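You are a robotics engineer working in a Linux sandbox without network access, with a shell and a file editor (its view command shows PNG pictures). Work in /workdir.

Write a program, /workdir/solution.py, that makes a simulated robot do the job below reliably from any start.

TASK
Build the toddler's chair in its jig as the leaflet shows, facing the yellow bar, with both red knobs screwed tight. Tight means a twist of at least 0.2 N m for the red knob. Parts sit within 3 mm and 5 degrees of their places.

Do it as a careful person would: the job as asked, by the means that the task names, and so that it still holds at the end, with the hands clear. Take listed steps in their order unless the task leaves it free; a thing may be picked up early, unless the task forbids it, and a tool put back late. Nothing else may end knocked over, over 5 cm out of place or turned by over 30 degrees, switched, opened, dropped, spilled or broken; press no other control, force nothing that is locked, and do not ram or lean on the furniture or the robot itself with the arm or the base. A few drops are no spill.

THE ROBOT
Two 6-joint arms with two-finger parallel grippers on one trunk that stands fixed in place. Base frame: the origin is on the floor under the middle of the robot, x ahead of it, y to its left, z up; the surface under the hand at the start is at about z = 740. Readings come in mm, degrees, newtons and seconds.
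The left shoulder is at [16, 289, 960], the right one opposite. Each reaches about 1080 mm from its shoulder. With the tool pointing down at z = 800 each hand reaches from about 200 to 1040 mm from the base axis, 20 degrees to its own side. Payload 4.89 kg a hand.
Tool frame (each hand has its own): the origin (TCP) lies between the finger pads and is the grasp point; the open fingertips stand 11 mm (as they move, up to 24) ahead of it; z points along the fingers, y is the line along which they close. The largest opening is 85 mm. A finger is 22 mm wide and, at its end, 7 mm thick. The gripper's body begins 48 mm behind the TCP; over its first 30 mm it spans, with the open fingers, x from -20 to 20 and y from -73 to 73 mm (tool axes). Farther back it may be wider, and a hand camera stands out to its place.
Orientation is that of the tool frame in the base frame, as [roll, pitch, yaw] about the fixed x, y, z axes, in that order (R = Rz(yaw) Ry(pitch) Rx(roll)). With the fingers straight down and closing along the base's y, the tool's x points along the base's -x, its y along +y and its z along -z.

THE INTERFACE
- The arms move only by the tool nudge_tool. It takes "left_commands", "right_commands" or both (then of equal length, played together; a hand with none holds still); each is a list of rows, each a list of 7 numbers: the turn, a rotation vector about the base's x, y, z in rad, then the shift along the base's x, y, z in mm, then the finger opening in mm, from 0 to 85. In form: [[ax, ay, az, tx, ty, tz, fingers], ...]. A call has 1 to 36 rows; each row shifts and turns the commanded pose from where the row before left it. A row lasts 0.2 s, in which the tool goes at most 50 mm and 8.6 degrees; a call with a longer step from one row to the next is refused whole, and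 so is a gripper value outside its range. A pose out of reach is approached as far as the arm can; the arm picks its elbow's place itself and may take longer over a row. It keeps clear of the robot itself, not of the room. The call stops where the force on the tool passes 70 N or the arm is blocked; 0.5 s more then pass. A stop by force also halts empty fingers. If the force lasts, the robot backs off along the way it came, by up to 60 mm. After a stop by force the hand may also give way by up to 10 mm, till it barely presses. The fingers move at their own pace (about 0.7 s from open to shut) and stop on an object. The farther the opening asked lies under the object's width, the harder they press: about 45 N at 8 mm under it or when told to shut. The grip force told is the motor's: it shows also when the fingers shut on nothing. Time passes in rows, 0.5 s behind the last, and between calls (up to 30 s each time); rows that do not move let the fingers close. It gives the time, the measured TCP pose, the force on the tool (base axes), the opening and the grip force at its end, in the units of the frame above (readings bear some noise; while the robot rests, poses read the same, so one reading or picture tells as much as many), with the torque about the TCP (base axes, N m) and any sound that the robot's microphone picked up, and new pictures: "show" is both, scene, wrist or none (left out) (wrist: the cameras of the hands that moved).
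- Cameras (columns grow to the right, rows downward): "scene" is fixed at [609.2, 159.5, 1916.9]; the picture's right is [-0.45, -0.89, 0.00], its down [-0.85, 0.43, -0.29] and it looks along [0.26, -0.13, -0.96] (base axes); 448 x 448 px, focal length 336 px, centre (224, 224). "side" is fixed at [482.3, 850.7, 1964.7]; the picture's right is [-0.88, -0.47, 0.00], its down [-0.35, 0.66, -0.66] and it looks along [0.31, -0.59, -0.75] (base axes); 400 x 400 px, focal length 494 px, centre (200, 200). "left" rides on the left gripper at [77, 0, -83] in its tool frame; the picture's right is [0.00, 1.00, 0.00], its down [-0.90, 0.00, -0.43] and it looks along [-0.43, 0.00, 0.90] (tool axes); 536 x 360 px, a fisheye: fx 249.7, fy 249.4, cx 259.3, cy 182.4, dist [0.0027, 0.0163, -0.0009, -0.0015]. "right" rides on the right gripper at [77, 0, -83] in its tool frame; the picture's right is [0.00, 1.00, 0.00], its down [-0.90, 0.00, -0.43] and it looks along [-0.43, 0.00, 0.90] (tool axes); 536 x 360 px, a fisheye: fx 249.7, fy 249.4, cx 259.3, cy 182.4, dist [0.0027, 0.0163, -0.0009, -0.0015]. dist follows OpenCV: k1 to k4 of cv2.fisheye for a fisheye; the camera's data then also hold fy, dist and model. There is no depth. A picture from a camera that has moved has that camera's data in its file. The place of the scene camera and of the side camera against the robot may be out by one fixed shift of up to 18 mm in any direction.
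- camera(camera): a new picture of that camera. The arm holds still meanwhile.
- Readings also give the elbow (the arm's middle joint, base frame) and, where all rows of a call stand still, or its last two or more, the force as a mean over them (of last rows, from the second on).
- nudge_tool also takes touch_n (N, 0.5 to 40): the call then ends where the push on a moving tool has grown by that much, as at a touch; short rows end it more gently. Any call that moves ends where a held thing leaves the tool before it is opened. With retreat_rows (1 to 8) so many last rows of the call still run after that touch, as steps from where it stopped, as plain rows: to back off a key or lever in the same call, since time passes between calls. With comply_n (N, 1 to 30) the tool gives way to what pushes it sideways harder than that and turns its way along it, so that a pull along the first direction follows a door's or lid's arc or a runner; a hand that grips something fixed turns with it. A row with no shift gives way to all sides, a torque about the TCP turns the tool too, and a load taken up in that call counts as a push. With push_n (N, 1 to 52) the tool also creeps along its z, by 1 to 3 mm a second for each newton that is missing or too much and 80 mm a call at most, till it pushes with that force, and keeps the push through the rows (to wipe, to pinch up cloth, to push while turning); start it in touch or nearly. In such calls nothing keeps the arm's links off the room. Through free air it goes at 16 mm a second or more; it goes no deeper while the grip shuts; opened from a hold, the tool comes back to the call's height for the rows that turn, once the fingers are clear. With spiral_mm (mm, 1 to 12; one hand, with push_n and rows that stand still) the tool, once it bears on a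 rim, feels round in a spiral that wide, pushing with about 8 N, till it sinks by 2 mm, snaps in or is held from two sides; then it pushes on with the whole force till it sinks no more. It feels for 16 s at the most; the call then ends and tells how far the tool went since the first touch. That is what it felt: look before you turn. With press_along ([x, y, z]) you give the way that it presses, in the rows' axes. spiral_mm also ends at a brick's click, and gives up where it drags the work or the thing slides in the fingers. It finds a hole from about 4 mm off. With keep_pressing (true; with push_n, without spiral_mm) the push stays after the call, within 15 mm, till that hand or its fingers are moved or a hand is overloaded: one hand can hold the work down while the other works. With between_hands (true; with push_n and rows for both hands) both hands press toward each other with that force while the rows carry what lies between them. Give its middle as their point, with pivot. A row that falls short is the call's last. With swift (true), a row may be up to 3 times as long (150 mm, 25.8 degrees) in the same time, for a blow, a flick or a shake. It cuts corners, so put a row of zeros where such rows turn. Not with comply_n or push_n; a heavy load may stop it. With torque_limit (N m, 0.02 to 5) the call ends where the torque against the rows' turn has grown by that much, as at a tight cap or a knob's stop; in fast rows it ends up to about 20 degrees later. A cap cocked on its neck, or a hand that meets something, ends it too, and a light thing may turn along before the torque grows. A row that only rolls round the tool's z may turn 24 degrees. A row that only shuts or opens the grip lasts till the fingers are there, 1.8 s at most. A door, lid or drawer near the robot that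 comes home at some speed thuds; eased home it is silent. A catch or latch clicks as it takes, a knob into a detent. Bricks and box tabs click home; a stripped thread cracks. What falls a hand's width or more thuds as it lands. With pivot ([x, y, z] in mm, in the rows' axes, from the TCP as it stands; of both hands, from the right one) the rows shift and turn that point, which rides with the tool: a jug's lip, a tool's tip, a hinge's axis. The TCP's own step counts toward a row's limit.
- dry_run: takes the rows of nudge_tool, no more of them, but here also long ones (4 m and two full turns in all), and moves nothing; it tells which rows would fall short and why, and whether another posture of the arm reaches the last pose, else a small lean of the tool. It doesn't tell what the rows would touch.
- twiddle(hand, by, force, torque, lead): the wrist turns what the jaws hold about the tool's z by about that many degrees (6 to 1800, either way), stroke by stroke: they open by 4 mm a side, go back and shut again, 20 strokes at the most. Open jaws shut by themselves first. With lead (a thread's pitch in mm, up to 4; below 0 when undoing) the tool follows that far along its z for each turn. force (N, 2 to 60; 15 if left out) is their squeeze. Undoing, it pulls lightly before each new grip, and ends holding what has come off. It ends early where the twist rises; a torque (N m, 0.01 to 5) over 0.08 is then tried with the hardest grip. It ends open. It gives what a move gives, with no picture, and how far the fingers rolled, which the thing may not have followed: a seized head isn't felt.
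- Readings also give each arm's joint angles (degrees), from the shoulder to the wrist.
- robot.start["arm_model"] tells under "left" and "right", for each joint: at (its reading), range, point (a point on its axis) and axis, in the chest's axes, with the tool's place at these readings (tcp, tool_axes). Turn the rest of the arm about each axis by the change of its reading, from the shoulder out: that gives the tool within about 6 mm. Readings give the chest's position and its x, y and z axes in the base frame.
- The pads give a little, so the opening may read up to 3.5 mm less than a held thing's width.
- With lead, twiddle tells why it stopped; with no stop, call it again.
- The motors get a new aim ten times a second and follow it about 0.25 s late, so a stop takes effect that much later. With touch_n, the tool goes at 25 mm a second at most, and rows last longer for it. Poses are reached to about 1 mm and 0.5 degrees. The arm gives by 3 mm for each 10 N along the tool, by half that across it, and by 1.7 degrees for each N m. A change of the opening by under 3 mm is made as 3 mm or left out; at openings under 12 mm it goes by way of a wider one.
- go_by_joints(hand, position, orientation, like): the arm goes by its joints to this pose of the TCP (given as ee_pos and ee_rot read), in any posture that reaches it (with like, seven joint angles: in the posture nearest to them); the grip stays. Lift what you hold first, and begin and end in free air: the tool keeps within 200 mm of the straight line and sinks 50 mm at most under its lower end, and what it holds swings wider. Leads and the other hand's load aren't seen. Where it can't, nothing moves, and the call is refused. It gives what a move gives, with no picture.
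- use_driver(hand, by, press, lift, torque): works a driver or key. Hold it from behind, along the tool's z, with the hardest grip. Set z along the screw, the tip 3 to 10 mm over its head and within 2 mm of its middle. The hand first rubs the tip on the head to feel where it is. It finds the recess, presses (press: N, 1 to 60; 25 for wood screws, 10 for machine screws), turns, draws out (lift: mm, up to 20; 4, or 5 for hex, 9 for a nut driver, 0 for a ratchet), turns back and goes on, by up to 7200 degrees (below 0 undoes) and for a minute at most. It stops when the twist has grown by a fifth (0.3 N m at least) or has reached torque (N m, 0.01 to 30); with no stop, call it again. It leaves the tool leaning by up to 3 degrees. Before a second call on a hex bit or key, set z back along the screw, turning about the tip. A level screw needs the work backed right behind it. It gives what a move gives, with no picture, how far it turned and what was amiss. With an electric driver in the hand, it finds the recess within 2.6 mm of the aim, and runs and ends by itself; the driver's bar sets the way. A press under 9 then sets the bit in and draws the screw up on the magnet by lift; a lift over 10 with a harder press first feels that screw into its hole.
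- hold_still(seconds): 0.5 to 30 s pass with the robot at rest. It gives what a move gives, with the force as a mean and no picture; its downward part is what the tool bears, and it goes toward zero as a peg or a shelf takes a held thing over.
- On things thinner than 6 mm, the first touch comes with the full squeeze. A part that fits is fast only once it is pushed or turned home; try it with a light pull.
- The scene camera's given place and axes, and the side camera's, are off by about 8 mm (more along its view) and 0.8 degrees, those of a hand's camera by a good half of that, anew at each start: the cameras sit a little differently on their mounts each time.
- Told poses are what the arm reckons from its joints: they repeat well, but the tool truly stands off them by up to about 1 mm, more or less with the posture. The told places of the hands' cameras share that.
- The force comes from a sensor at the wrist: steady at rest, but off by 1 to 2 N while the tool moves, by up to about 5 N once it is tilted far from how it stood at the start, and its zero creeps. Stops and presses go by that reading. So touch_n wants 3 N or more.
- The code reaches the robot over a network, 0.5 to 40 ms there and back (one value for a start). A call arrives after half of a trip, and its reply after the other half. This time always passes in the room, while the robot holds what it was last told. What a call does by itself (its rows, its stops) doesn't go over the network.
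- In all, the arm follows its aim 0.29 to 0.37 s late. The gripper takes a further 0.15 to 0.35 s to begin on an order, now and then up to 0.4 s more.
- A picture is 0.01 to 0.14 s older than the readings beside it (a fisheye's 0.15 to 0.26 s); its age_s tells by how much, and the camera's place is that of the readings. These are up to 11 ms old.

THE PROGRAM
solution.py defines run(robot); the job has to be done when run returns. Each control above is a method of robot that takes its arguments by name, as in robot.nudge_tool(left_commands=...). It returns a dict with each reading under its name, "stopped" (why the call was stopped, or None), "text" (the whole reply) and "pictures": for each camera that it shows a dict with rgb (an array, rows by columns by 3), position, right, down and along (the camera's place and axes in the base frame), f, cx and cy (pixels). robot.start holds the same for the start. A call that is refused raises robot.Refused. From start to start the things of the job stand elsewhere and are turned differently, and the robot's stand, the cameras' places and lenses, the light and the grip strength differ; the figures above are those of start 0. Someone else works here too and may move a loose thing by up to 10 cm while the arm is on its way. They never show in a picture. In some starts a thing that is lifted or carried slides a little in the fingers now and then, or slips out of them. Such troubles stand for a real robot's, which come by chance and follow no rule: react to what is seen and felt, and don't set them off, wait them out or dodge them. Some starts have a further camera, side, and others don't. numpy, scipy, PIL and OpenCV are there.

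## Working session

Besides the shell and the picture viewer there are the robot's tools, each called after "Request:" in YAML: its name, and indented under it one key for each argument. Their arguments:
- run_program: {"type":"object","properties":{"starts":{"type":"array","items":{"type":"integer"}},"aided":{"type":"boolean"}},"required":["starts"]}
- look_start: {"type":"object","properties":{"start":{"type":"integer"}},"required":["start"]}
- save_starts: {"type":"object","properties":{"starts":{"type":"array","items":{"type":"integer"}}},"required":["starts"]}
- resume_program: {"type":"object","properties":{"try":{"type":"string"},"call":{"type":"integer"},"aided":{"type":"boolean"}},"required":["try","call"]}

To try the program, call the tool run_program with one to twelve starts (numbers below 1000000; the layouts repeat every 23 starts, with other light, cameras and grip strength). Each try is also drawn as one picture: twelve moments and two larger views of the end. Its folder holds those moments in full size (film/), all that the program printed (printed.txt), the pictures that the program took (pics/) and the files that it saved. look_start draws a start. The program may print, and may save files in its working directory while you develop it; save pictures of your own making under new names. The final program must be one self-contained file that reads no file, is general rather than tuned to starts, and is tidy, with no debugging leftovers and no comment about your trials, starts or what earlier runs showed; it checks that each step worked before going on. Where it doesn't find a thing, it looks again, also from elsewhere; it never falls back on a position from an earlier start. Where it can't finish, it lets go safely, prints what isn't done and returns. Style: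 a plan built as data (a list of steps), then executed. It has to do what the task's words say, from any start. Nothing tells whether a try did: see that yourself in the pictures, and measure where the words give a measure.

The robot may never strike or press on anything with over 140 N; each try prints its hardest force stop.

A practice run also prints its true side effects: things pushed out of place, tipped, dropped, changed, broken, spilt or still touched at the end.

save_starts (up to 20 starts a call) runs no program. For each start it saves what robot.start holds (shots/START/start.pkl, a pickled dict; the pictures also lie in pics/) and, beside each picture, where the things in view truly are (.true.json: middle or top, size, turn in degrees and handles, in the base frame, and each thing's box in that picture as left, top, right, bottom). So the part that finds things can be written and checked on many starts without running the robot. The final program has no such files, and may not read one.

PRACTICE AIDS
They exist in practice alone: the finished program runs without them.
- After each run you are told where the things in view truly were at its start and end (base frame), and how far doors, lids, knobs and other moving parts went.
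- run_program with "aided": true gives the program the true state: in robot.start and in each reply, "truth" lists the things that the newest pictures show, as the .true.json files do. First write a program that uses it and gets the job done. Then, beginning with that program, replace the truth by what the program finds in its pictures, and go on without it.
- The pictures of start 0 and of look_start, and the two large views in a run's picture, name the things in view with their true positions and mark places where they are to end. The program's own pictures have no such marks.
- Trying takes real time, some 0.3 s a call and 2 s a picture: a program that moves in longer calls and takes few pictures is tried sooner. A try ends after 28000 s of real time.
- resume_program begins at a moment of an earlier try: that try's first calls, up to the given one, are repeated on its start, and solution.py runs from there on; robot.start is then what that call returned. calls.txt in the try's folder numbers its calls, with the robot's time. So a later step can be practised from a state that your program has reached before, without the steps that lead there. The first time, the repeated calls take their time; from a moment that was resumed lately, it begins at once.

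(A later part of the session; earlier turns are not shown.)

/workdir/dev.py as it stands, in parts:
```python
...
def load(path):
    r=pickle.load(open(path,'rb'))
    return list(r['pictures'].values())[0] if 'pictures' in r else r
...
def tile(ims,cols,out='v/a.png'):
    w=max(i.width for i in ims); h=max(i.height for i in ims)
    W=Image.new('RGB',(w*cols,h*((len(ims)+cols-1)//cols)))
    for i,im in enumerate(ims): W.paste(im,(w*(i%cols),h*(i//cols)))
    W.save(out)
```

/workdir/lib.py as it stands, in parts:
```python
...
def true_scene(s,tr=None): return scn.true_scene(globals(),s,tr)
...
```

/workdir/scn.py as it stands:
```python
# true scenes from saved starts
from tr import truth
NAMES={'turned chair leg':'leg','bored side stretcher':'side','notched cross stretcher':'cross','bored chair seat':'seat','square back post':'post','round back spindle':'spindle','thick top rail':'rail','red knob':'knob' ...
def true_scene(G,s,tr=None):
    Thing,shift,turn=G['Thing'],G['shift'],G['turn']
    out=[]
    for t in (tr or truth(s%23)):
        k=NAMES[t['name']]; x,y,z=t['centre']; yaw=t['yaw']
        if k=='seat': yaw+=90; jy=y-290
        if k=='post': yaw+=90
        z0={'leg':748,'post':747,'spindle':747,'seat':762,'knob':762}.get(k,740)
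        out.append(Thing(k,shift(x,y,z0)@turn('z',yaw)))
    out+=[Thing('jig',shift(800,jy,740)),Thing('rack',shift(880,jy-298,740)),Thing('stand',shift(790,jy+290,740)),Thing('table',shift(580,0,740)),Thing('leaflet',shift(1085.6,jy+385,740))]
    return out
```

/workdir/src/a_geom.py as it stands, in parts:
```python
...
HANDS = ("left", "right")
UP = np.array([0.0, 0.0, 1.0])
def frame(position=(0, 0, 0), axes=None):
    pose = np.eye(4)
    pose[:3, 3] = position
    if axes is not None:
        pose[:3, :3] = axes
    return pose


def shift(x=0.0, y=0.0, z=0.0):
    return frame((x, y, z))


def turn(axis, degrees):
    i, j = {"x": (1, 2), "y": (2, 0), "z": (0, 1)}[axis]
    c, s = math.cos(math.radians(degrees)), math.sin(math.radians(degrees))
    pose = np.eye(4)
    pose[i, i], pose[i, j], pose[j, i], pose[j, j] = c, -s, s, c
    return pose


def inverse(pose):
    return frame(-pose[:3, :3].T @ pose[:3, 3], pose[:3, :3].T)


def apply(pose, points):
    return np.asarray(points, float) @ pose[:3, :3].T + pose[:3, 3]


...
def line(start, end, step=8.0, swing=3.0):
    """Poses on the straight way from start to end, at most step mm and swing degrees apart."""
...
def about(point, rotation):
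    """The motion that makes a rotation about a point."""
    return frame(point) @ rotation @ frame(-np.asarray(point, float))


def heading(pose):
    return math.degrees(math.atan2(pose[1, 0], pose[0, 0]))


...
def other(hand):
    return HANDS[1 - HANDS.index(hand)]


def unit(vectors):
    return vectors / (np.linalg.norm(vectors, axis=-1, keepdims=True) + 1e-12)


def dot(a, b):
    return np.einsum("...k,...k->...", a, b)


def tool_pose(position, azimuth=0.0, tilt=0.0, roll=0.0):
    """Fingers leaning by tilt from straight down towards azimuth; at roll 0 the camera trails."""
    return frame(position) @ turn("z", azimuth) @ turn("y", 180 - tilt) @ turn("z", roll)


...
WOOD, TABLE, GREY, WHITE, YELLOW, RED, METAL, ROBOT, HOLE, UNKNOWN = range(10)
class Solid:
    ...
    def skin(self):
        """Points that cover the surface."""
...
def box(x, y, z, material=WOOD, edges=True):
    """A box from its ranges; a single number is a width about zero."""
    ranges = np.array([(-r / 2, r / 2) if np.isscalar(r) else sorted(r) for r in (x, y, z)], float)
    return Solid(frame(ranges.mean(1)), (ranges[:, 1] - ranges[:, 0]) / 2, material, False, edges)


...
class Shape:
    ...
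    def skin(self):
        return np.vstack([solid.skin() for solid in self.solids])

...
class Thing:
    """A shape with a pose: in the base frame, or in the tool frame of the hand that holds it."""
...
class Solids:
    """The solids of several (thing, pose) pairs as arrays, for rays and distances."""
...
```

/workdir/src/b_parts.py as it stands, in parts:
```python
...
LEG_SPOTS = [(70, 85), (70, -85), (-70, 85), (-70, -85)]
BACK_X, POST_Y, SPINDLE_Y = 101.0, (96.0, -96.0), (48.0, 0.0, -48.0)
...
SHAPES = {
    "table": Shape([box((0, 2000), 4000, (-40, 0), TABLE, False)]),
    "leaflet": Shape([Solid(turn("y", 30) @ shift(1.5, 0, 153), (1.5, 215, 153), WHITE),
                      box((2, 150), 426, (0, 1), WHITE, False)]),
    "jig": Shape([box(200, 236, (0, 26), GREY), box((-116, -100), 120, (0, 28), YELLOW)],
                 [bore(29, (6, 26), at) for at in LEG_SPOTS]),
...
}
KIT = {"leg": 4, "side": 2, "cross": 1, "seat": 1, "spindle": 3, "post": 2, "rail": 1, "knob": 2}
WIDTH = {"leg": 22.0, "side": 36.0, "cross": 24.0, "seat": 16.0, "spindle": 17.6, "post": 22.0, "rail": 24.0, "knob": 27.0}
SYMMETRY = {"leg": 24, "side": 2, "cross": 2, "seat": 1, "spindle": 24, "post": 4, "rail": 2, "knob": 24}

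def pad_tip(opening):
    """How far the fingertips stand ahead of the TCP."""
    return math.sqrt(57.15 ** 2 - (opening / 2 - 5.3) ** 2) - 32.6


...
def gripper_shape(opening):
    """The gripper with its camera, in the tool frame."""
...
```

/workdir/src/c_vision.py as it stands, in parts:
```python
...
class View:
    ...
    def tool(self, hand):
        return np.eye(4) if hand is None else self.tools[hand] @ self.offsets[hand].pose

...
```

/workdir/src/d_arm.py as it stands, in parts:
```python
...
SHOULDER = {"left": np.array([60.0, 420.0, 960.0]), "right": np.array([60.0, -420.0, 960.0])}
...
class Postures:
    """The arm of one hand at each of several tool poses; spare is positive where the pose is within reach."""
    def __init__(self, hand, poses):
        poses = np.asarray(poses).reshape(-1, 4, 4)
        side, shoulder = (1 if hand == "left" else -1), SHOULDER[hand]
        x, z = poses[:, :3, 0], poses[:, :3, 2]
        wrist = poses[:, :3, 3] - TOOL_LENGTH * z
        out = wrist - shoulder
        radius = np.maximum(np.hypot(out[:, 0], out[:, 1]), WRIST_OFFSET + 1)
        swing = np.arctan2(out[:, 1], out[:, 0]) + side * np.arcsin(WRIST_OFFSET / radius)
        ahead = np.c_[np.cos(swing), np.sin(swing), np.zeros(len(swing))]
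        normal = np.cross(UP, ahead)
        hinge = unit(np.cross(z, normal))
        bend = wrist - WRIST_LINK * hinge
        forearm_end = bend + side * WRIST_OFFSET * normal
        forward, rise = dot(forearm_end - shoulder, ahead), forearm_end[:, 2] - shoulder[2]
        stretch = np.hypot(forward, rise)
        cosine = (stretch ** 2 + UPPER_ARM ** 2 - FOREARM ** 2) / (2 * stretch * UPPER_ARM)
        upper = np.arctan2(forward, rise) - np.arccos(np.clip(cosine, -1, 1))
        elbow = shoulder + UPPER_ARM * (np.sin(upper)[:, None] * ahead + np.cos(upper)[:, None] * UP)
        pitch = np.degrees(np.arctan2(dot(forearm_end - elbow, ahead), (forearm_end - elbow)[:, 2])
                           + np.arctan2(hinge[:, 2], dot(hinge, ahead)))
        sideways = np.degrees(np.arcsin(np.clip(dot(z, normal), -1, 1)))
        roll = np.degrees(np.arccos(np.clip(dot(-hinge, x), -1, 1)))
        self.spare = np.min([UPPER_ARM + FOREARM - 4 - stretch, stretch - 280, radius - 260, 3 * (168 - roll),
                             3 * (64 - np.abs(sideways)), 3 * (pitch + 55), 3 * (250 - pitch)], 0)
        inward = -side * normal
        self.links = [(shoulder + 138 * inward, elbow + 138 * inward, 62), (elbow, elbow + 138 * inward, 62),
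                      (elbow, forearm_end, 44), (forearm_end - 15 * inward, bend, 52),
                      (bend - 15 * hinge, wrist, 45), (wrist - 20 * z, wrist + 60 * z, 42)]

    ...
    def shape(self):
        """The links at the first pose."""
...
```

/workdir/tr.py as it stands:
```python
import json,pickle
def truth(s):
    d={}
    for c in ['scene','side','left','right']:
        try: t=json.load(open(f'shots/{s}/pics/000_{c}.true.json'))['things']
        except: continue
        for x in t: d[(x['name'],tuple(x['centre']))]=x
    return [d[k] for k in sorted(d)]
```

```bash
cd /workdir && python - <<'E'
s=open('src/d_arm.py').read()
s=s.replace("(forearm_end - 15 * inward, bend, 52)","(forearm_end - 45 * inward, bend, 52)")
open('src/d_arm.py','w').write(s)
s=open('src/b_parts.py').read()
s=s.replace('''    "table": Shape([box((0, 2000), 4000, (-40, 0), TABLE, False)]),
''','')
s=s.replace('''WIDTH = {"leg": 22.0, "side": 36.0, "cross": 24.0, "seat": 16.0, "spindle": 17.6, "post": 22.0, "rail": 24.0, "knob": 27.0}
''','')
s=s.replace('''KIT = {"leg": 4, "side": 2, "cross": 1, "seat": 1, "spindle": 3, "post": 2, "rail": 1, "knob": 2}''','''KIT = {"seat": 1, "leg": 4, "post": 2, "spindle": 3, "side": 2, "cross": 1, "rail": 1, "knob": 2}
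PEGS, BARS = ("leg", "post", "spindle"), ("side", "cross", "rail")''')
open('src/b_parts.py','w').write(s)
s=open('scn.py').read()
s=s.replace("Thing('table',shift(580,0,740))","Thing('table',shift(),G['Shape']([G['box']((568,1268),(-620,700),(700,740),G['TABLE'],False)]))")
open('scn.py','w').write(s)
E
cat > src/f_grasp.py <<'E'


# ---------------------------------------------------------------------------
# Grasps: tool poses in the frame of a part
# ---------------------------------------------------------------------------

class Grasps:
    """Grasps across one width, each in all turns that the part's symmetry allows.

    rated holds (cost, pose). A rough grasp leaves the part askew in the fingers, good only for fetching it nearer.
    """

    def __init__(self, kind, width, opening, rated, rough=False, lead=np.eye(4)):
        self.width, self.opening, self.rough = width, opening, rough
        spins = [turn("z", 360 * k / SYMMETRY[kind]) for k in range(SYMMETRY[kind])]
        self.poses = np.array([[spin @ pose for spin in spins] for _, pose in rated])
        self.entries = lead @ self.poses
        self.costs = np.array([cost for cost, _ in rated])


def by_tips(point, width, tilt, roll):
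    """The tool, leaning along x, with the lowest corners of its pads at the height of the point."""
    tips = np.add(point, 11 * abs(math.sin(math.radians(tilt))) * UP)
    return tool_pose(tips, 0, tilt, roll) @ shift(z=-pad_tip(width))


def peg_grasps(kind, width, heights, best_tilt):
    rated = [(0.3 * rank + abs(tilt - best_tilt) / 30 + roll / 150, tool_pose((0, 0, z), 0, tilt, roll) @ shift(z=-6))
             for rank, z in enumerate(heights) for tilt in (30, 40, 50, 60, 75, 90) for roll in (0, 180)]
    return [Grasps(kind, width, round(width) + 14, rated)]


def bar_grasps(kind, places):
    """Across a bar's width or height from either face, and rough ones that lean over a bar too far off."""
    _, width, height = np.ptp(SHAPES[kind].skin, axis=0)
    families = []
    for across, deep, rolls in ((width, height, (0, 180)), (height, width, (90, 270))):
        rated = [(abs(x) / 50 + abs(tilt) / 60 + flip / 900 + (roll > 0),
                  about((0, 0, height / 2), turn("x", roll)) @ by_tips((x, 0, (height - deep) / 2 + 2.5), across, tilt, flip))
                 for x in places for tilt in (0, 15, 30, 45, 60) for flip in (0, 180) for roll in rolls]
        families.append(Grasps(kind, across, round(across) + 16, rated))
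    rated, opening = [], round(width) + 18
    for x, tilt, flip, side, leaning, skew in itertools.product(places, (0, 20, 40, 55), (0, 180), (-1, 1), (10, 15, 20), (0, 12)):
        pose = turn("z", side * skew) @ turn("x", side * leaning) @ tool_pose((0, 0, 0), 0, tilt, flip)
        corners = apply(pose, [(u, v * (gap / 2 + thick), pad_tip(gap)) for gap, thick in ((width, 0), (opening, 7))
                               for v in (-1, 1) for u in (-11, 11)])
        pads = corners[:4].reshape(2, 2, 3)
        middle, rise = pads[np.arange(2), pads[..., 2].argmin(1)], 1.8 - corners[:, 2].min()
        if middle[:, 2].max() + rise < height - 3.5 and (tilt or not skew):
            pose = shift(x - middle[:, 0].mean(), -middle[:, 1].mean(), rise) @ pose
            rated.append((2 + abs(x) / 80 + tilt / 100 + leaning / 10 + skew / 12, pose))
    return families + [Grasps(kind, width, opening, rated, rough=True)]


# The seat is scooped off its stand: the lower finger slides under its front edge and lifts it, then the fingers shut.
SEAT_EDGE = np.array([-110.0, 0.0, 0.5])
SCOOP_TILT = 26


def seat_grasps():
    rated = [(0, tool_pose((-113, 0, 8), 0, 90, roll)) for roll in (90, -90)]
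    return [Grasps("seat", 16, 40, rated, lead=shift(-103, 0, 17.5) @ turn("y", SCOOP_TILT) @ shift(113, 0, -8))]


@functools.lru_cache(maxsize=None)
def grasps_of(kind):
    if kind == "seat":
        return seat_grasps()
    if kind == "knob":
        rated = [(abs(tilt - 53) / 15, by_tips((4 + 11 * math.cos(math.radians(tilt)), 0, 2.2), 27, tilt, 0))
                 for tilt in (45, 53, 60, 66)]
        return [Grasps(kind, 27, 39, rated)]
    if kind in BARS:
        return bar_grasps(kind, {"side": (24, -24, 45, -45, 70, -70), "cross": (0, 30, -30, 55, -55, 102, -102),
                                 "rail": (0, 22, -22, 45, -45, 70, -70, 100, -100)}[kind])
    return peg_grasps(kind, *{"leg": (22, (116, 98), 40), "post": (22, (146, 128), 50), "spindle": (17.6, (112, 135), 50)}[kind])
E
cat > src/g_plan.py <<'E'


# ---------------------------------------------------------------------------
# Planning: routes, and by which hand and grasp a part gets where
# ---------------------------------------------------------------------------

MARGIN, HOVER = 16.0, 14.0
APPROACH = ((0, 1.2), (6, 3.5), (16, 3.5), (30, 4), (45, 5), (60, 7))


def moved(poses, by):
    result = np.array(poses, float)
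    result[..., :3, 3] += by
    return result


def arm_at(hand, tool, opening):
    """The gripper and the links of an arm, as things."""
    return [Thing("gripper", np.eye(4), gripper_shape(round(opening)), hand),
            Thing("links", np.eye(4), Postures(hand, tool).shape())]


class Room:
    """What one hand has to stay clear of: the loose things, and the other arm with its load at some poses of its tool."""

    def __init__(self, hand, things, other_tools=(), other_opening=85):
        self.hand = hand
        self.solids = Solids([(thing, thing.pose) for thing in things if thing.hand is None])
        loads = [thing for thing in things if thing.hand == other(hand)]
        self.other_arm = Solids([(thing, tool @ thing.pose if thing.hand else thing.pose) for tool in other_tools
                                 for thing in arm_at(other(hand), tool, other_opening) + loads])

    def clearances(self, poses, opening, load=None, spare=2.0):
        """How far gripper, load and arm stay from everything at each pose, up to MARGIN; negative out of reach."""
        result = np.where(Postures(self.hand, poses).spare > spare, MARGIN, -999.0)
        reached, gripper = np.flatnonzero(result > 0), gripper_shape(round(opening)).body
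        for start in range(0, len(reached), 150):
            which = reached[start:start + 150]
            arm, gaps = Postures(self.hand, poses[which]), []
            for solids, extra in ((self.solids, 0), (self.other_arm, 20)):
                gaps += [solids.clearances(gripper, poses[which], MARGIN + extra) - extra,
                         arm.clearances(solids, MARGIN + extra) - extra]
                if load:
                    gaps.append(solids.clearances(load.shape.body, poses[which] @ load.pose, MARGIN + extra) - extra)
            result[which] = np.min(gaps, 0)
        return result

    def access(self, poses, grasps, part, rise=0.0):
        """For tool poses at a part: how easily open fingers get in and out (-inf for not at all), and the way out.

        With rise, the shut fingers also have to come down from that high.
        """
        flat, own = poses.reshape(-1, 4, 4), Solids([(part, part.pose)])
        ease, ways = np.full(len(flat), -np.inf), np.zeros((len(flat), 3))
        usable = np.flatnonzero(self.clearances(flat, grasps.width, spare=9) > 1.2)
        for height in np.linspace(0, rise, 4)[1:] if rise else ():
            usable = usable[self.clearances(moved(flat[usable], height * UP), grasps.width, spare=9) > 3]
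        back = -flat[:, :3, 2]
        for way in (back, np.tile(UP, (len(flat), 1)), unit(back * (1, 1, 0))):
            live, total = usable[np.isinf(ease[usable]) & (np.linalg.norm(way[usable], axis=1) > 0.5)], np.zeros(len(flat))
            for distance, margin in APPROACH:
                there = moved(flat[live], distance * way[live])
                gaps = self.clearances(there, grasps.opening)
                total[live] += gaps
                live = live[(gaps > margin) & (own.clearances(gripper_shape(grasps.opening).body, there, 2) > 0.5)]
            ease[live], ways[live] = 1.5 * total[live] / (MARGIN * len(APPROACH)), way[live]
        spare = np.minimum(Postures(self.hand, flat).spare, Postures(self.hand, moved(flat, rise * UP)).spare)
        ease += np.minimum(spare, 50) / 50 + 0.2 * dot(flat[:, :3, 2], unit((flat[:, :3, 3] - SHOULDER[self.hand]) * (1, 1, 0)))
        return ease.reshape(poses.shape[:-2]), ways.reshape(poses.shape[:-2] + (3,))

    def route(self, start, goal, opening, load=None):
        """Tool poses of a free way from start to goal, or None. Near its ends the way may be as tight as they are."""
        ends, rng = np.array([start, goal]), np.random.default_rng(0)
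        at_ends = self.clearances(ends, opening, load, spare=-30)

        def free(poses):
            away = np.linalg.norm(poses[None, :, :3, 3] - ends[:, None, :3, 3], axis=2)
            needed = np.minimum((at_ends[:, None] - 1.2 + 0.15 * np.maximum(away - 40, 0)).min(0), MARGIN - 1)
            return (self.clearances(poses, opening, load, spare=-30) > needed) & (
                Postures(self.hand, poses).spare > np.minimum(2, Postures(self.hand, ends).spare.min() - 1))

        halfway = line(start, goal)[len(line(start, goal)) // 2]
        nodes = [moved(end, (-back, 0, up)) for end in ends for back in (0, 70, 170) for up in (0, 40, 100, 170, 260)][1:]
        nodes = [start, goal] + nodes + [moved(end, -80 * end[:3, 2]) for end in ends]
        nodes += [frame((x, y, z), pose[:3, :3]) for pose in (start, goal, halfway) for y in ends[:, 1, 3]
                  for x, z in ((620, 1000), (680, 1150))]
        for _ in range(3):
            path = lazy_path(np.array(nodes), free)
            if path is not None:
                return path
            for end in [start, goal] * 20:
                jog = moved(about(end[:3, 3], turn("z", rng.uniform(-15, 15))) @ end, rng.uniform(-20, 20, 3) * (1, 1, 0))
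                roam = tool_pose(moved(end, rng.uniform((-250, -150, 0), (50, 150, 300)))[:3, 3],
                                 *rng.uniform((-70, 0, -90), (70, 60, 90)))
                nodes += [jog, moved(jog, 70 * UP), roam]
        return None


def lazy_path(nodes, free):
    """The shortest way from the first node to the second over the others, testing only the stretches that it tries."""
    nodes = nodes[(np.arange(len(nodes)) < 2) | free(nodes)]
    cosine = (np.einsum("aij,bij->ab", nodes[:, :3, :3], nodes[:, :3, :3]) - 1) / 2
    costs = np.linalg.norm(nodes[:, None, :3, 3] - nodes[:, :3, 3], axis=2) + 120 * np.arccos(np.clip(cosine, -1, 1)) + 25
    tested = set()
    for _ in range(250):
        before = dijkstra(costs, indices=1, return_predecessors=True)[1]
        if before[0] < 0:
            break
        path = [0]
        while path[-1] != 1:
            path.append(before[path[-1]])
        for a, b in zip(path, path[1:]):
            if (a, b) not in tested and not all(free(line(nodes[a], nodes[b], *pace)).all() for pace in ((40, 15), (7, 3))):
                costs[a, b] = costs[b, a] = 0
                break
            tested.add((a, b))
        else:
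            return nodes[path]
    return None


class Transfer:
    """How one hand takes a part, and the pose that it brings the part to."""

    def __init__(self, hand, part, grasps, index, way, goal, score):
        self.hand, self.part, self.grasps, self.way, self.goal, self.score = hand, part, grasps, way, goal, score
        self.entry, self.hold = grasps.entries[index], grasps.poses[index]


def without(things, *gone):
    return [thing for thing in things if thing not in gone]


class Transfers:
    """All ways to take a part where it lies."""

    def __init__(self, part, things):
        self.part, self.options = part, []
        for hand in HANDS:
            room = Room(hand, without(things, part))
            for grasps in grasps_of(part.kind):
                ease, ways = room.access(part.pose @ grasps.entries, grasps, part)
                rows = np.flatnonzero(np.isfinite(ease).any(1))
                rows = rows[np.argsort(grasps.costs[rows] - ease[rows].max(1))][:40]
                if len(rows):
                    self.options.append((room, grasps, rows, ease[rows] - grasps.costs[rows, None], ways[rows]))

    def to(self, goal, rise, rough=False):
        """The best transfer to the goal, coming down from rise above it, or None."""
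        best = None
        for room, grasps, rows, taking, ways in self.options:
            if rough or not grasps.rough:
                starts, ends = self.part.pose @ grasps.poses[rows], goal @ grasps.poses[rows]
                leaving = room.access(ends, grasps, Thing(self.part.kind, goal), rise)[0]
                alike = np.einsum("naij,nbij->nab", starts[..., :3, :3], ends[..., :3, :3])
                scores = taking[:, :, None] + leaving[:, None, :] + 0.2 * alike
                n, a, b = np.unravel_index(scores.argmax(), scores.shape)
                if scores.max() > (best.score if best else -np.inf):
                    spun = ends[n, b] @ inverse(grasps.poses[rows[n], a])
                    best = Transfer(room.hand, self.part, grasps, (rows[n], a), ways[n, a], spun, scores.max())
        return best
E
cat > t/p1.py <<'E'
from lib import *
import sys
STEPS=[('leg',shift(x,y,6),20) for x,y in LEG_SPOTS]+[('side',shift(0,y,56),100) for y in(85,-85)]+[('cross',shift(0,0,56)@turn('z',90),16),('seat',shift(10,0,149),7)]+[('spindle',shift(101,y,141),15) for y in SPINDLE_Y]+[('post',shift(101,y,141),15) for y in POST_Y]+[('rail',shift(101,0,306)@turn('z',90),46)]+[('knob',shift(101,y,346),6) for y in POST_Y]
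def ts(P):
    z=P[:3,2]; return 'az%d t%d'%(math.degrees(math.atan2(z[1],z[0])),math.degrees(math.acos(min(1,-z[2]))))
for s in map(int,sys.argv[1:]):
    things=true_scene(s); jig=[x for x in things if x.kind=='jig'][0]; done=[]; t=time.time(); out=[]
    for kind,home,entry in STEPS:
        best=None; goal=jig.pose@home; cands=sorted([x for x in things if x.kind==kind and x not in done],key=lambda x:np.linalg.norm((x.pose-goal)[:2,3]))
        for p in cands:
            TT=Transfers(p,things); best=TT.to(goal,entry+HOVER)
            if best: break
        if best: out.append('%s:%s %.1f'%(kind[:3],best.hand[0],best.score)+(' (%s>%s)'%(ts(p.pose@best.entry),ts(best.goal@best.hold)) if len(sys.argv)<3 else ''))
        else: out.append('%s:NONE[%s]'%(kind.upper(),','.join(o[0].hand[0]+('~' if o[1].rough else '')+str(len(o[2])) for o in TT.options)))
        p.pose=goal@shift(z={'seat':-9,'knob':-6}.get(kind,0)); done.append(p)
    print(s,jig.pose[1,3],'%.0fs'%(time.time()-t),' '.join(out),flush=True)
E
./py t/p1.py 0
```

```text
0 0.0 8s leg:l 5.9 (az-30 t40>az-30 t40) leg:r 5.8 (az-14 t40>az0 t40) leg:r 5.8 (az-14 t40>az0 t40) leg:r 5.9 (az15 t40>az14 t40) sid:l 4.7 (az-59 t0>az0 t0) sid:r 4.8 (az-20 t0>az0 t0) CROSS:NONE[l6,l~36] sea:r 4.4 (az0 t64>az0 t90) spi:r 5.7 (az0 t50>az14 t50) spi:r 5.5 (az-14 t50>az14 t50) spi:r 5.8 (az45 t50>az60 t50) pos:r 4.9 (az0 t50>az0 t50) pos:r 5.4 (az0 t50>az0 t50) RAIL:NONE[l40,l~40] kno:r 5.3 (az15 t52>az14 t52) kno:r 5.3 (az16 t52>az14 t52)
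```

```bash
cd /workdir && cat > t/p2.py <<'E'
from lib import *
for jy in (-50,0,50,100,150):
  for h,az in (('left',-90),('right',90)):
    print(jy,h,end=': ')
    for off in (0,45,70,100):
        print('off',off,[int(Postures(h,tool_pose((901,jy-off*np.sign(az),1046+28+z),az,t,r)).spare[0]) for t in(30,45,60) for z in(0,60) for r in(0,)],end=' ')
    print()
E
./py t/p2.py; grep -n "rail" -i runs/013_start0/solution.py | head; awk '/^def run/,0' runs/013_start0/solution.py | cut -c1-200 | tail -16
```

```text
-50 left: off 0 [-46, -69, -15, -36, 11, -6] off 45 [-31, -55, -2, -24, 13, 4] off 70 [-24, -48, 3, -18, 12, 8] off 100 [-16, -41, 9, -13, 12, 12] 
-50 right: off 0 [-16, -41, 9, -13, 12, 12] off 45 [-6, -31, 16, -6, 12, 12] off 70 [-2, -27, 19, -3, 12, 12] off 100 [2, -23, 21, -1, 13, 13] 
0 left: off 0 [-30, -54, -1, -23, 13, 5] off 45 [-17, -42, 8, -14, 12, 12] off 70 [-11, -36, 13, -9, 12, 12] off 100 [-5, -30, 17, -5, 12, 12] 
0 right: off 0 [-30, -54, -1, -23, 13, 5] off 45 [-17, -42, 8, -14, 12, 12] off 70 [-11, -36, 13, -9, 12, 12] off 100 [-5, -30, 17, -5, 12, 12] 
50 left: off 0 [-16, -41, 9, -13, 12, 12] off 45 [-6, -31, 16, -6, 12, 12] off 70 [-2, -27, 19, -3, 12, 12] off 100 [2, -23, 21, -1, 13, 13] 
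50 right: off 0 [-46, -69, -15, -36, 11, -6] off 45 [-31, -55, -2, -24, 13, 4] off 70 [-24, -48, 3, -18, 12, 8] off 100 [-16, -41, 9, -13, 12, 12] 
100 left: off 0 [-5, -30, 17, -5, 12, 12] off 45 [1, -23, 21, -2, 12, 12] off 70 [5, -20, 22, -1, 13, 13] off 100 [7, -18, 23, 0, 15, 12] 
100 right: off 0 [-64, -87, -31, -52, -4, -21] off 45 [-48, -71, -16, -37, 10, -7] off 70 [-39, -63, -9, -30, 14, -1] off 100 [-30, -54, -1, -23, 13, 5] 
150 left: off 0 [2, -23, 21, -1, 13, 13] off 45 [7, -18, 23, 0, 14, 13] off 70 [9, -17, 23, -1, 16, 10] off 100 [10, -16, 21, -2, 18, 6] 
150 right: off 0 [-85, -107, -51, -70, -23, -39] off 45 [-66, -89, -33, -54, -6, -22] off 70 [-57, -80, -24, -45, 2, -14] off 100 [-46, -69, -15, -36, 11, -6] 
51:    b.grip(h,10); b.by(h,[0,0,60],6); b.truth('rail')
53:    b.shot(h,'r2'); b.shot('right','r3'); b.truth('rail')
55:        b.by(h,[0,0,-4],2,touch_n=10); b.truth('rail')
58:    b.grip(h,44); b.by(h,[0,30,50],5); b.shot('right','r6'); b.truth('rail'); b.truth('post'); b.truth('spindle')
def run(robot):
    b=B(robot); h='left'; b.g['right']=60; b.g['left']=34
    b.go('right',[700,-120,1060],tool(30,60)); b.go('right',[760,-60,1070],tool(20,65))
    b.go(h,[800,300,1000],tool(-50,45),46)
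    b.go(h,[939.1,260,850],tool(-83,45)); b.shot(h,'r0')
    b.go(h,[939.1,239.7,800],step=10); b.go(h,[939.1,239.7,768],step=10,touch_n=5); b.shot(h,'r1')
    b.grip(h,10); b.by(h,[0,0,60],6); b.truth('rail')
    b.go(h,[900,300,1000]); b.go(h,[900,300,1150],tool(-90,45)); b.go(h,[901,40,1150]); b.go(h,[901,40,1126],step=10)
    b.shot(h,'r2'); b.shot('right','r3'); b.truth('rail')
    for i in range(14):
        b.by(h,[0,0,-4],2,touch_n=10); b.truth('rail')
        if b.last['stopped']: break
    b.by(h,[0,0,0],3); b.shot(h,'r4'); b.shot('right','r5')
    b.grip(h,44); b.by(h,[0,30,50],5); b.shot('right','r6'); b.truth('rail'); b.truth('post'); b.truth('spindle')
    b.go(h,[750,250,1150],tool(-45,45))
```

```bash
cd /workdir && cat > t/a2.py <<'E'
from lib import *
st=pickle.load(open('shots/0/start.pkl','rb'))
for h in HANDS: print(h,[j['range'] for j in st['arm_model'][h]['joints']] if 'joints' in st['arm_model'][h] else st['arm_model'][h])
for n in ('r2','r4'):
    r=pickle.load(open(f'runs/013_start0/{n}.pkl','rb')); st=r['state']
    P=frame(st['left_ee_pos'],Rotation.from_euler('xyz',st['left_ee_rot'],degrees=True).as_matrix())
    A=Postures('left',P); print(n,st['left_ee_pos'],st['left_joint angles'],st['left_elbow'],A.spare,A.links[2][0].round(),A.links[2][1].round())
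E
./py t/a2.py; head -30 runs/013_start0/log.txt | cut -c1-200 | grep -n "901\|900" | head -8
```

```text
left {'at': [18.61, 10.25, 0.0, 89.8, 100.12, 89.93, 18.67], 'range': [[-170.0, 170.0], [-95.0, 112.0], [0.0, 0.0], [2.0, 164.0], [-66.0, 273.0], [-170.0, 170.0], [-175.0, 175.0]], 'point': [[60.0, 420.0, 0.0], [16.0, 289.2, 0.0], [16.0, 289.2, 0.0], [129.4, 389.2, 418.2], [495.2, 266.1, 349.8], [454.7, 145.7, 349.8], [549.6, 113.7, 250.0]], 'axis': [[0.0, 0.0, -1.0], [0.3191, 0.9477, 0.0], [0.0, 0.0, 0.0], [0.3191, 0.9477, 0.0], [-0.3191, -0.9477, 0.0], [0.9477, -0.3191, 0.0012], [-0.0008, 0.0015, 1.0]], 'slides': [False, False, False, False, False, False, False], 'tcp': [549.7, 113.4, 107.9], 'tool_axes': [[-1.0, -0.0011, -0.0008], [-0.0011, 1.0, -0.0015], [0.0008, -0.0015, -1.0]]}
right {'at': [-21.45, 6.25, 0.0, 104.34, 110.64, 89.97, -21.42], 'range': [[-170.0, 170.0], [-95.0, 112.0], [0.0, 0.0], [2.0, 164.0], [-66.0, 273.0], [-170.0, 170.0], [-175.0, 175.0]], 'point': [[60.0, -420.0, 0.0], [110.5, -291.6, 0.0], [110.5, -291.6, 0.0], [105.6, -430.4, 422.5], [447.2, -564.6, 284.6], [493.6, -446.4, 284.6], [586.8, -483.0, 184.7]], 'axis': [[0.0, 0.0, 1.0], [0.3657, 0.9307, 0.0], [0.0, 0.0, 0.0], [0.3657, 0.9307, 0.0], [-0.3657, -0.9307, 0.0], [-0.9307, 0.3657, -0.0008], [0.0009, 0.0001, -1.0]], 'slides': [False, False, False, False, False, False, False], 'tcp': [586.9, -482.9, 42.6], 'tool_axes': [[-1.0, 0.0006, -0.0009], [0.0006, 1.0, 0.0001], [0.0009, 0.0001, -1.0]]}
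r2 [900.3, 40.5, 1125.6] [5.1, 66.0, 0.0, 1.3, 74.5, 45.4, -80.9] [446.0, 379.0, 1133.0] [-3.89] [[ 446.  386. 1135.]] [[ 807.  354. 1284.]]
r4 [901.1, 40.3, 1073.6] [5.1, 58.5, 0.0, 24.1, 89.6, 45.5, -81.2] [420.0, 380.9, 1182.0] [14.05] [[ 421.  388. 1182.]] [[ 808.  354. 1232.]]
10:439s l go[ 900.  300. 1000.] [899.7, 300.4, 999.0] [179.9, 45.0, 97.0] F [-0.1, 1.1, -0.8] T [-0.05, -0.06, 0.01] g 24.0 44.7  
11:441s l go[ 900.  300. 1150.] [898.6, 299.4, 1140.0] [179.6, 45.1, 90.5] F [0.3, 0.3, -0.7] T [0.03, 0.0, -0.02] g 24.0 45.0  
12:443s l go[ 901.   40. 1150.] [897.6, 89.4, 1147.2] [179.0, 45.1, 90.2] F [0.1, 0.9, -1.0] T [-0.06, -0.03, 0.0] g 24.0 45.1  
13:445s l go[ 901.   40. 1126.] [900.3, 40.5, 1125.6] [178.9, 45.0, 90.6] F [0.2, 0.6, -0.7] T [0.0, -0.01, 0.0] g 24.0 44.5  
14:   TRUE thick top rail [901.0, 1.0, 1115.0] -89.0 0 [1098.0, 1133.0]
15:446s l by[ 0  0 -4] [900.3, 40.5, 1122.0] [179.1, 45.0, 90.6] F [0.2, 0.7, -0.1] T [0.06, -0.03, 0.03] g 24.0 44.7  
16:   TRUE thick top rail [901.0, 1.0, 1112.0] -89.0 0 [1094.0, 1129.0]
17:447s l by[ 0  0 -4] [901.1, 40.1, 1118.4] [179.0, 45.0, 90.7] F [0.3, 0.9, -0.4] T [-0.01, -0.02, 0.0] g 24.0 44.9  
```

```bash
cd /workdir && python - <<'E'
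s=open('src/d_arm.py').read()
s=s.replace("3 * (64 - np.abs(sideways)), 3 * (pitch + 55), 3 * (250 - pitch)","4 * (72 - np.abs(sideways)), 3 * (pitch + 55), 3 * (262 - pitch)")
open('src/d_arm.py','w').write(s)
s=open('src/f_grasp.py').read()
s=s.replace("for tilt in (0, 15, 30, 45, 60) for flip","for tilt in (0, 15, 30, 45, 55, 64) for flip")
open('src/f_grasp.py','w').write(s)
s=open('src/g_plan.py').read()
s=s.replace("spare=9","spare=3").replace("spare=2.0","spare=0.0").replace("np.minimum(2, Postures","np.minimum(0, Postures")
s=s.replace("ease += np.minimum(spare, 50) / 50","ease += 1.5 * np.sqrt(np.clip(spare, 0, 50) / 50)")
s+='''

def staging_spots(part, things):
    """Free poses for a part on the table in the attitude that it has, the roomiest near the front first."""
    table, jig = (next(thing for thing in things if thing.kind == kind) for kind in ("table", "jig"))
    low, high = table.shape.skin.min(0), table.shape.skin.max(0)
    rest = rest_like(part)
    places = itertools.product(np.arange(low[0] + 45, 1000, 25), np.arange(low[1] + 170, high[1] - 170, 35), (0,))
    yaws = range(0, 360 // SYMMETRY[part.kind] if rest[2, 2] > 0.99 else 360, 30)
    spots = np.array([frame(place) @ turn("z", yaw) @ rest for place in places for yaw in yaws])
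    solids, body = Solids([(thing, thing.pose) for thing in without(things, part, table) if not thing.hand]), part.shape.body
    gaps = np.concatenate([solids.clearances(body, spots[k:k + 200], 45) for k in range(0, len(spots), 200)])
    reach = (body.centres @ spots[:, 0, :3].T - body.radii[:, None]).min(0) + spots[:, 0, 3]
    costs = np.linalg.norm(spots[:, :2, 3] - (690, jig.pose[1, 3] - 120), axis=1) - 6 * gaps
    return [spots[k] for k in np.argsort(costs) if gaps[k] > 18 and reach[k] > low[0] + 15]
'''
open('src/g_plan.py','w').write(s)
E
cat > t/p1.py <<'E'
from lib import *
import sys
STEPS=[('leg',shift(x,y,6),20) for x,y in LEG_SPOTS]+[('side',shift(0,y,56),100) for y in(85,-85)]+[('cross',shift(0,0,56)@turn('z',90),16),('seat',shift(10,0,149),7)]+[('spindle',shift(101,y,141),15) for y in SPINDLE_Y]+[('post',shift(101,y,141),15) for y in POST_Y]+[('rail',shift(101,0,306)@turn('z',90),42)]+[('knob',shift(101,y,346),6) for y in POST_Y]
def ts(P):
    z=P[:3,2]; return 'az%d t%d'%(math.degrees(math.atan2(z[1],z[0])),math.degrees(math.acos(min(1,-z[2]))))
def opts(TT): return ','.join(o[0].hand[0]+('~' if o[1].rough else '')+str(len(o[2])) for o in TT.options)
for s in map(int,sys.argv[1:]):
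    things=true_scene(s); jig=[x for x in things if x.kind=='jig'][0]; done=[]; t=time.time(); out=[]
    now={p:opts(Transfers(p,things)) for p in things if p.kind in BARS}
    for kind,home,entry in STEPS:
        best=None; goal=jig.pose@home; cands=sorted([x for x in things if x.kind==kind and x not in done],key=lambda x:np.linalg.norm((x.pose-goal)[:2,3]))
        for p in cands:
            TT=Transfers(p,things); best=TT.to(goal,entry+HOVER)
            if best: break
        if best: out.append(best.hand[0] if kind not in('rail','seat') else '%s:%s%.1f(%s)'%(kind,best.hand[0],best.score,ts(best.goal@best.hold)))
        else: out.append('%s(%d,%d,%d)[%s|%s]'%(kind.upper(),*p.pose[:2,3],heading(p.pose),opts(TT),now.get(p)))
        p.pose=goal@shift(z={'seat':-9,'knob':-6}.get(kind,0)); done.append(p)
    print(s,int(jig.pose[1,3]),' '.join(out),flush=True)
E
./py t/p1.py $(seq 0 11) > /tmp/o1 2>&1 & ./py t/p1.py $(seq 12 22) > /tmp/o2 2>&1; wait; cat /tmp/o1 /tmp/o2
```

```text
0 0 l r r r l r CROSS(1027,189,-75)[l8,l~40|l8,l~40] seat:r6.0(az0 t90) r r r r r RAIL(944,200,-83)[l40,l~40|l28,l~40] r r
1 0 l r r r r r CROSS(1032,314,-91)[l~40|l~40] seat:r6.0(az0 t90) r r r r r RAIL(961,232,-102)[l~40|l~40] r r
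2 100 l l l r l r CROSS(1051,385,-87)[l~25|l~25] SEAT(790,390,0)[|None] r r r l r rail:l3.7(az-90 t54) r r
3 50 l l r r l r CROSS(1040,367,-93)[l~40|l~40] seat:r4.9(az0 t90) r r r l r RAIL(948,297,-99)[l40,l~40|l40,l~40] r r
4 50 l l r r l r CROSS(1031,398,98)[l~40|l~40] seat:r4.9(az0 t90) r r r l r RAIL(1046,18,173)[|l4,l~40,r2,r~18] r r
5 50 l l r r l r l seat:r4.9(az0 t90) r r r l r RAIL(919,180,171)[l~14|l11,l~40] r r
6 150 l l l r l r l SEAT(790,440,0)[|None] r r r l r RAIL(1051,69,144)[|l17,l~40] l r
7 50 l l r r l r CROSS(1024,404,103)[l~40|l~40] seat:r4.9(az0 t90) r r r l r rail:l3.4(az-90 t54) r r
8 50 l l r r l r l seat:r4.9(az0 t90) r r r l r RAIL(1061,66,146)[l~5|l15,l~40] r r
9 0 l r r r r r CROSS(975,58,70)[l~31,r3,r~7|l~40,r1,r~16] seat:r6.0(az0 t90) r r r r r RAIL(966,307,-85)[l40,l~40|l40,l~40] r r
10 0 l r r r l r CROSS(1006,237,-90)[l~40|l~40] seat:r6.0(az0 t90) r r r r r RAIL(945,340,-97)[l40,l~40|l40,l~40] r r
11 0 l r r r l r CROSS(1046,-35,-21)[l2,l~3,r1,r~6|l3,l~25,r~14] seat:r6.0(az0 t90) r r r r r RAIL(961,354,-87)[l40,l~40|l40,l~40] r r
12 50 l l r r l SIDE(1038,-142,179)[|] l seat:r4.9(az0 t90) r r r l r RAIL(1048,51,-104)[r~7|] r r
13 50 l l r r l r l seat:r4.9(az0 t90) r r r l r rail:r2.5(az90 t54) r r
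14 -50 l r r r r SIDE(1021,-192,92)[|] CROSS(1039,-21,-158)[l~4,r2,r~5|l~16,r2,r~18] seat:r6.1(az0 t90) r r r r r RAIL(975,259,-88)[l40,l~40|l40,l~40] r r
15 0 l r r r l r l seat:r6.0(az0 t90) r r r r r rail:r1.8(az90 t54) r r
16 50 l l r r l r CROSS(1037,410,-91)[l~40|l~40] seat:r4.9(az0 t90) r r r l r RAIL(1054,63,39)[|l~20] r r
17 100 l l l r l r l SEAT(790,390,0)[|None] r r r l r RAIL(1048,95,161)[|l6,l~40] r r
18 50 l l r r l r l seat:r4.9(az0 t90) r r r l r RAIL(983,46,75)[l~6,r4,r~8|l~40,r~5] r r
19 150 l l l r l r l SEAT(790,440,0)[|None] r r r l r rail:l1.6(az-90 t54) l r
20 50 l l r r l r CROSS(1039,349,-90)[l~34|l~34] seat:r4.9(az0 t90) r r r l r RAIL(963,353,-97)[l40,l~40|l40,l~40] r r
21 50 l l r r l r CROSS(1035,350,-90)[l~16|l~16] seat:r4.9(az0 t90) r r r l r RAIL(994,307,-89)[l~40|l~40] r r
22 150 l l l r l SIDE(1020,123,-176)[l8|l14,l~26] CROSS(804,321,169)[l~2|l~2] SEAT(790,440,0)[|None] r r r l r rail:l3.6(az-90 t54) l r
```

```bash
cd /workdir && cat > t/p3.py <<'E'
from lib import *
for s in (0,2,6):
    things=true_scene(s); seat=[x for x in things if x.kind=='seat'][0]; jig=[x for x in things if x.kind=='jig'][0]
    g=grasps_of('seat')[0]; R=Room('left',without(things,seat)); own=Solids([(seat,seat.pose)])
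    for P in (seat.pose@g.entries)[:,0]:
        Q=np.array([moved(P,(-d,0,0)) for d,_ in APPROACH]); A=Postures('left',Q)
        print(s,'closed',R.clearances(P[None],16),'open',R.clearances(Q,40),'own',own.clearances(gripper_shape(40).body,Q,5),'spare',A.spare,'links',A.clearances(R.solids,30))
    Q=np.array([moved(jig.pose@shift(10,0,149)@g.poses[0,0],(-d,0,0)) for d,_ in APPROACH]); print(Postures('left',Q).spare)
E
./py t/p3.py
```

```text
0 closed [11.02] open [   1.53 -999.   -999.   -999.   -999.   -999.  ] own [2.18 4.8  5.   5.   5.   5.  ] spare [  56.41 -182.78 -178.34 -171.99 -164.99 -157.76] links [30. 30. 30. 30. 30. 30.]
0 closed [11.02] open [   1.53 -999.   -999.   -999.   -999.   -999.  ] own [2.18 4.8  5.   5.   5.   5.  ] spare [  56.41 -182.78 -178.34 -171.99 -164.99 -157.76] links [30. 30. 30. 30. 30. 30.]
[57.32 55.66 52.93 49.19 45.28 41.48]
2 closed [-999.] open [-999. -999. -999. -999. -999. -999.] own [2.18 4.8  5.   5.   5.   5.  ] spare [-178.48 -175.67 -170.91 -164.06 -156.43 -148.47] links [30. 30. 30. 30. 30. 30.]
2 closed [-999.] open [-999. -999. -999. -999. -999. -999.] own [2.18 4.8  5.   5.   5.   5.  ] spare [-178.48 -175.67 -170.91 -164.06 -156.43 -148.47] links [30. 30. 30. 30. 30. 30.]
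[29.86 27.98 24.87 20.55 15.98 11.45]
6 closed [-999.] open [-999. -999. -999. -999. -999. -999.] own [2.18 4.8  5.   5.   5.   5.  ] spare [-180.59 -177.85 -173.2  -166.52 -159.1  -151.37] links [30. 30. 30. 30. 30. 30.]
6 closed [-999.] open [-999. -999. -999. -999. -999. -999.] own [2.18 4.8  5.   5.   5.   5.  ] spare [-180.59 -177.85 -173.2  -166.52 -159.1  -151.37] links [30. 30. 30. 30. 30. 30.]
[17.71 15.68 12.3   7.58  2.53 -2.5 ]
```

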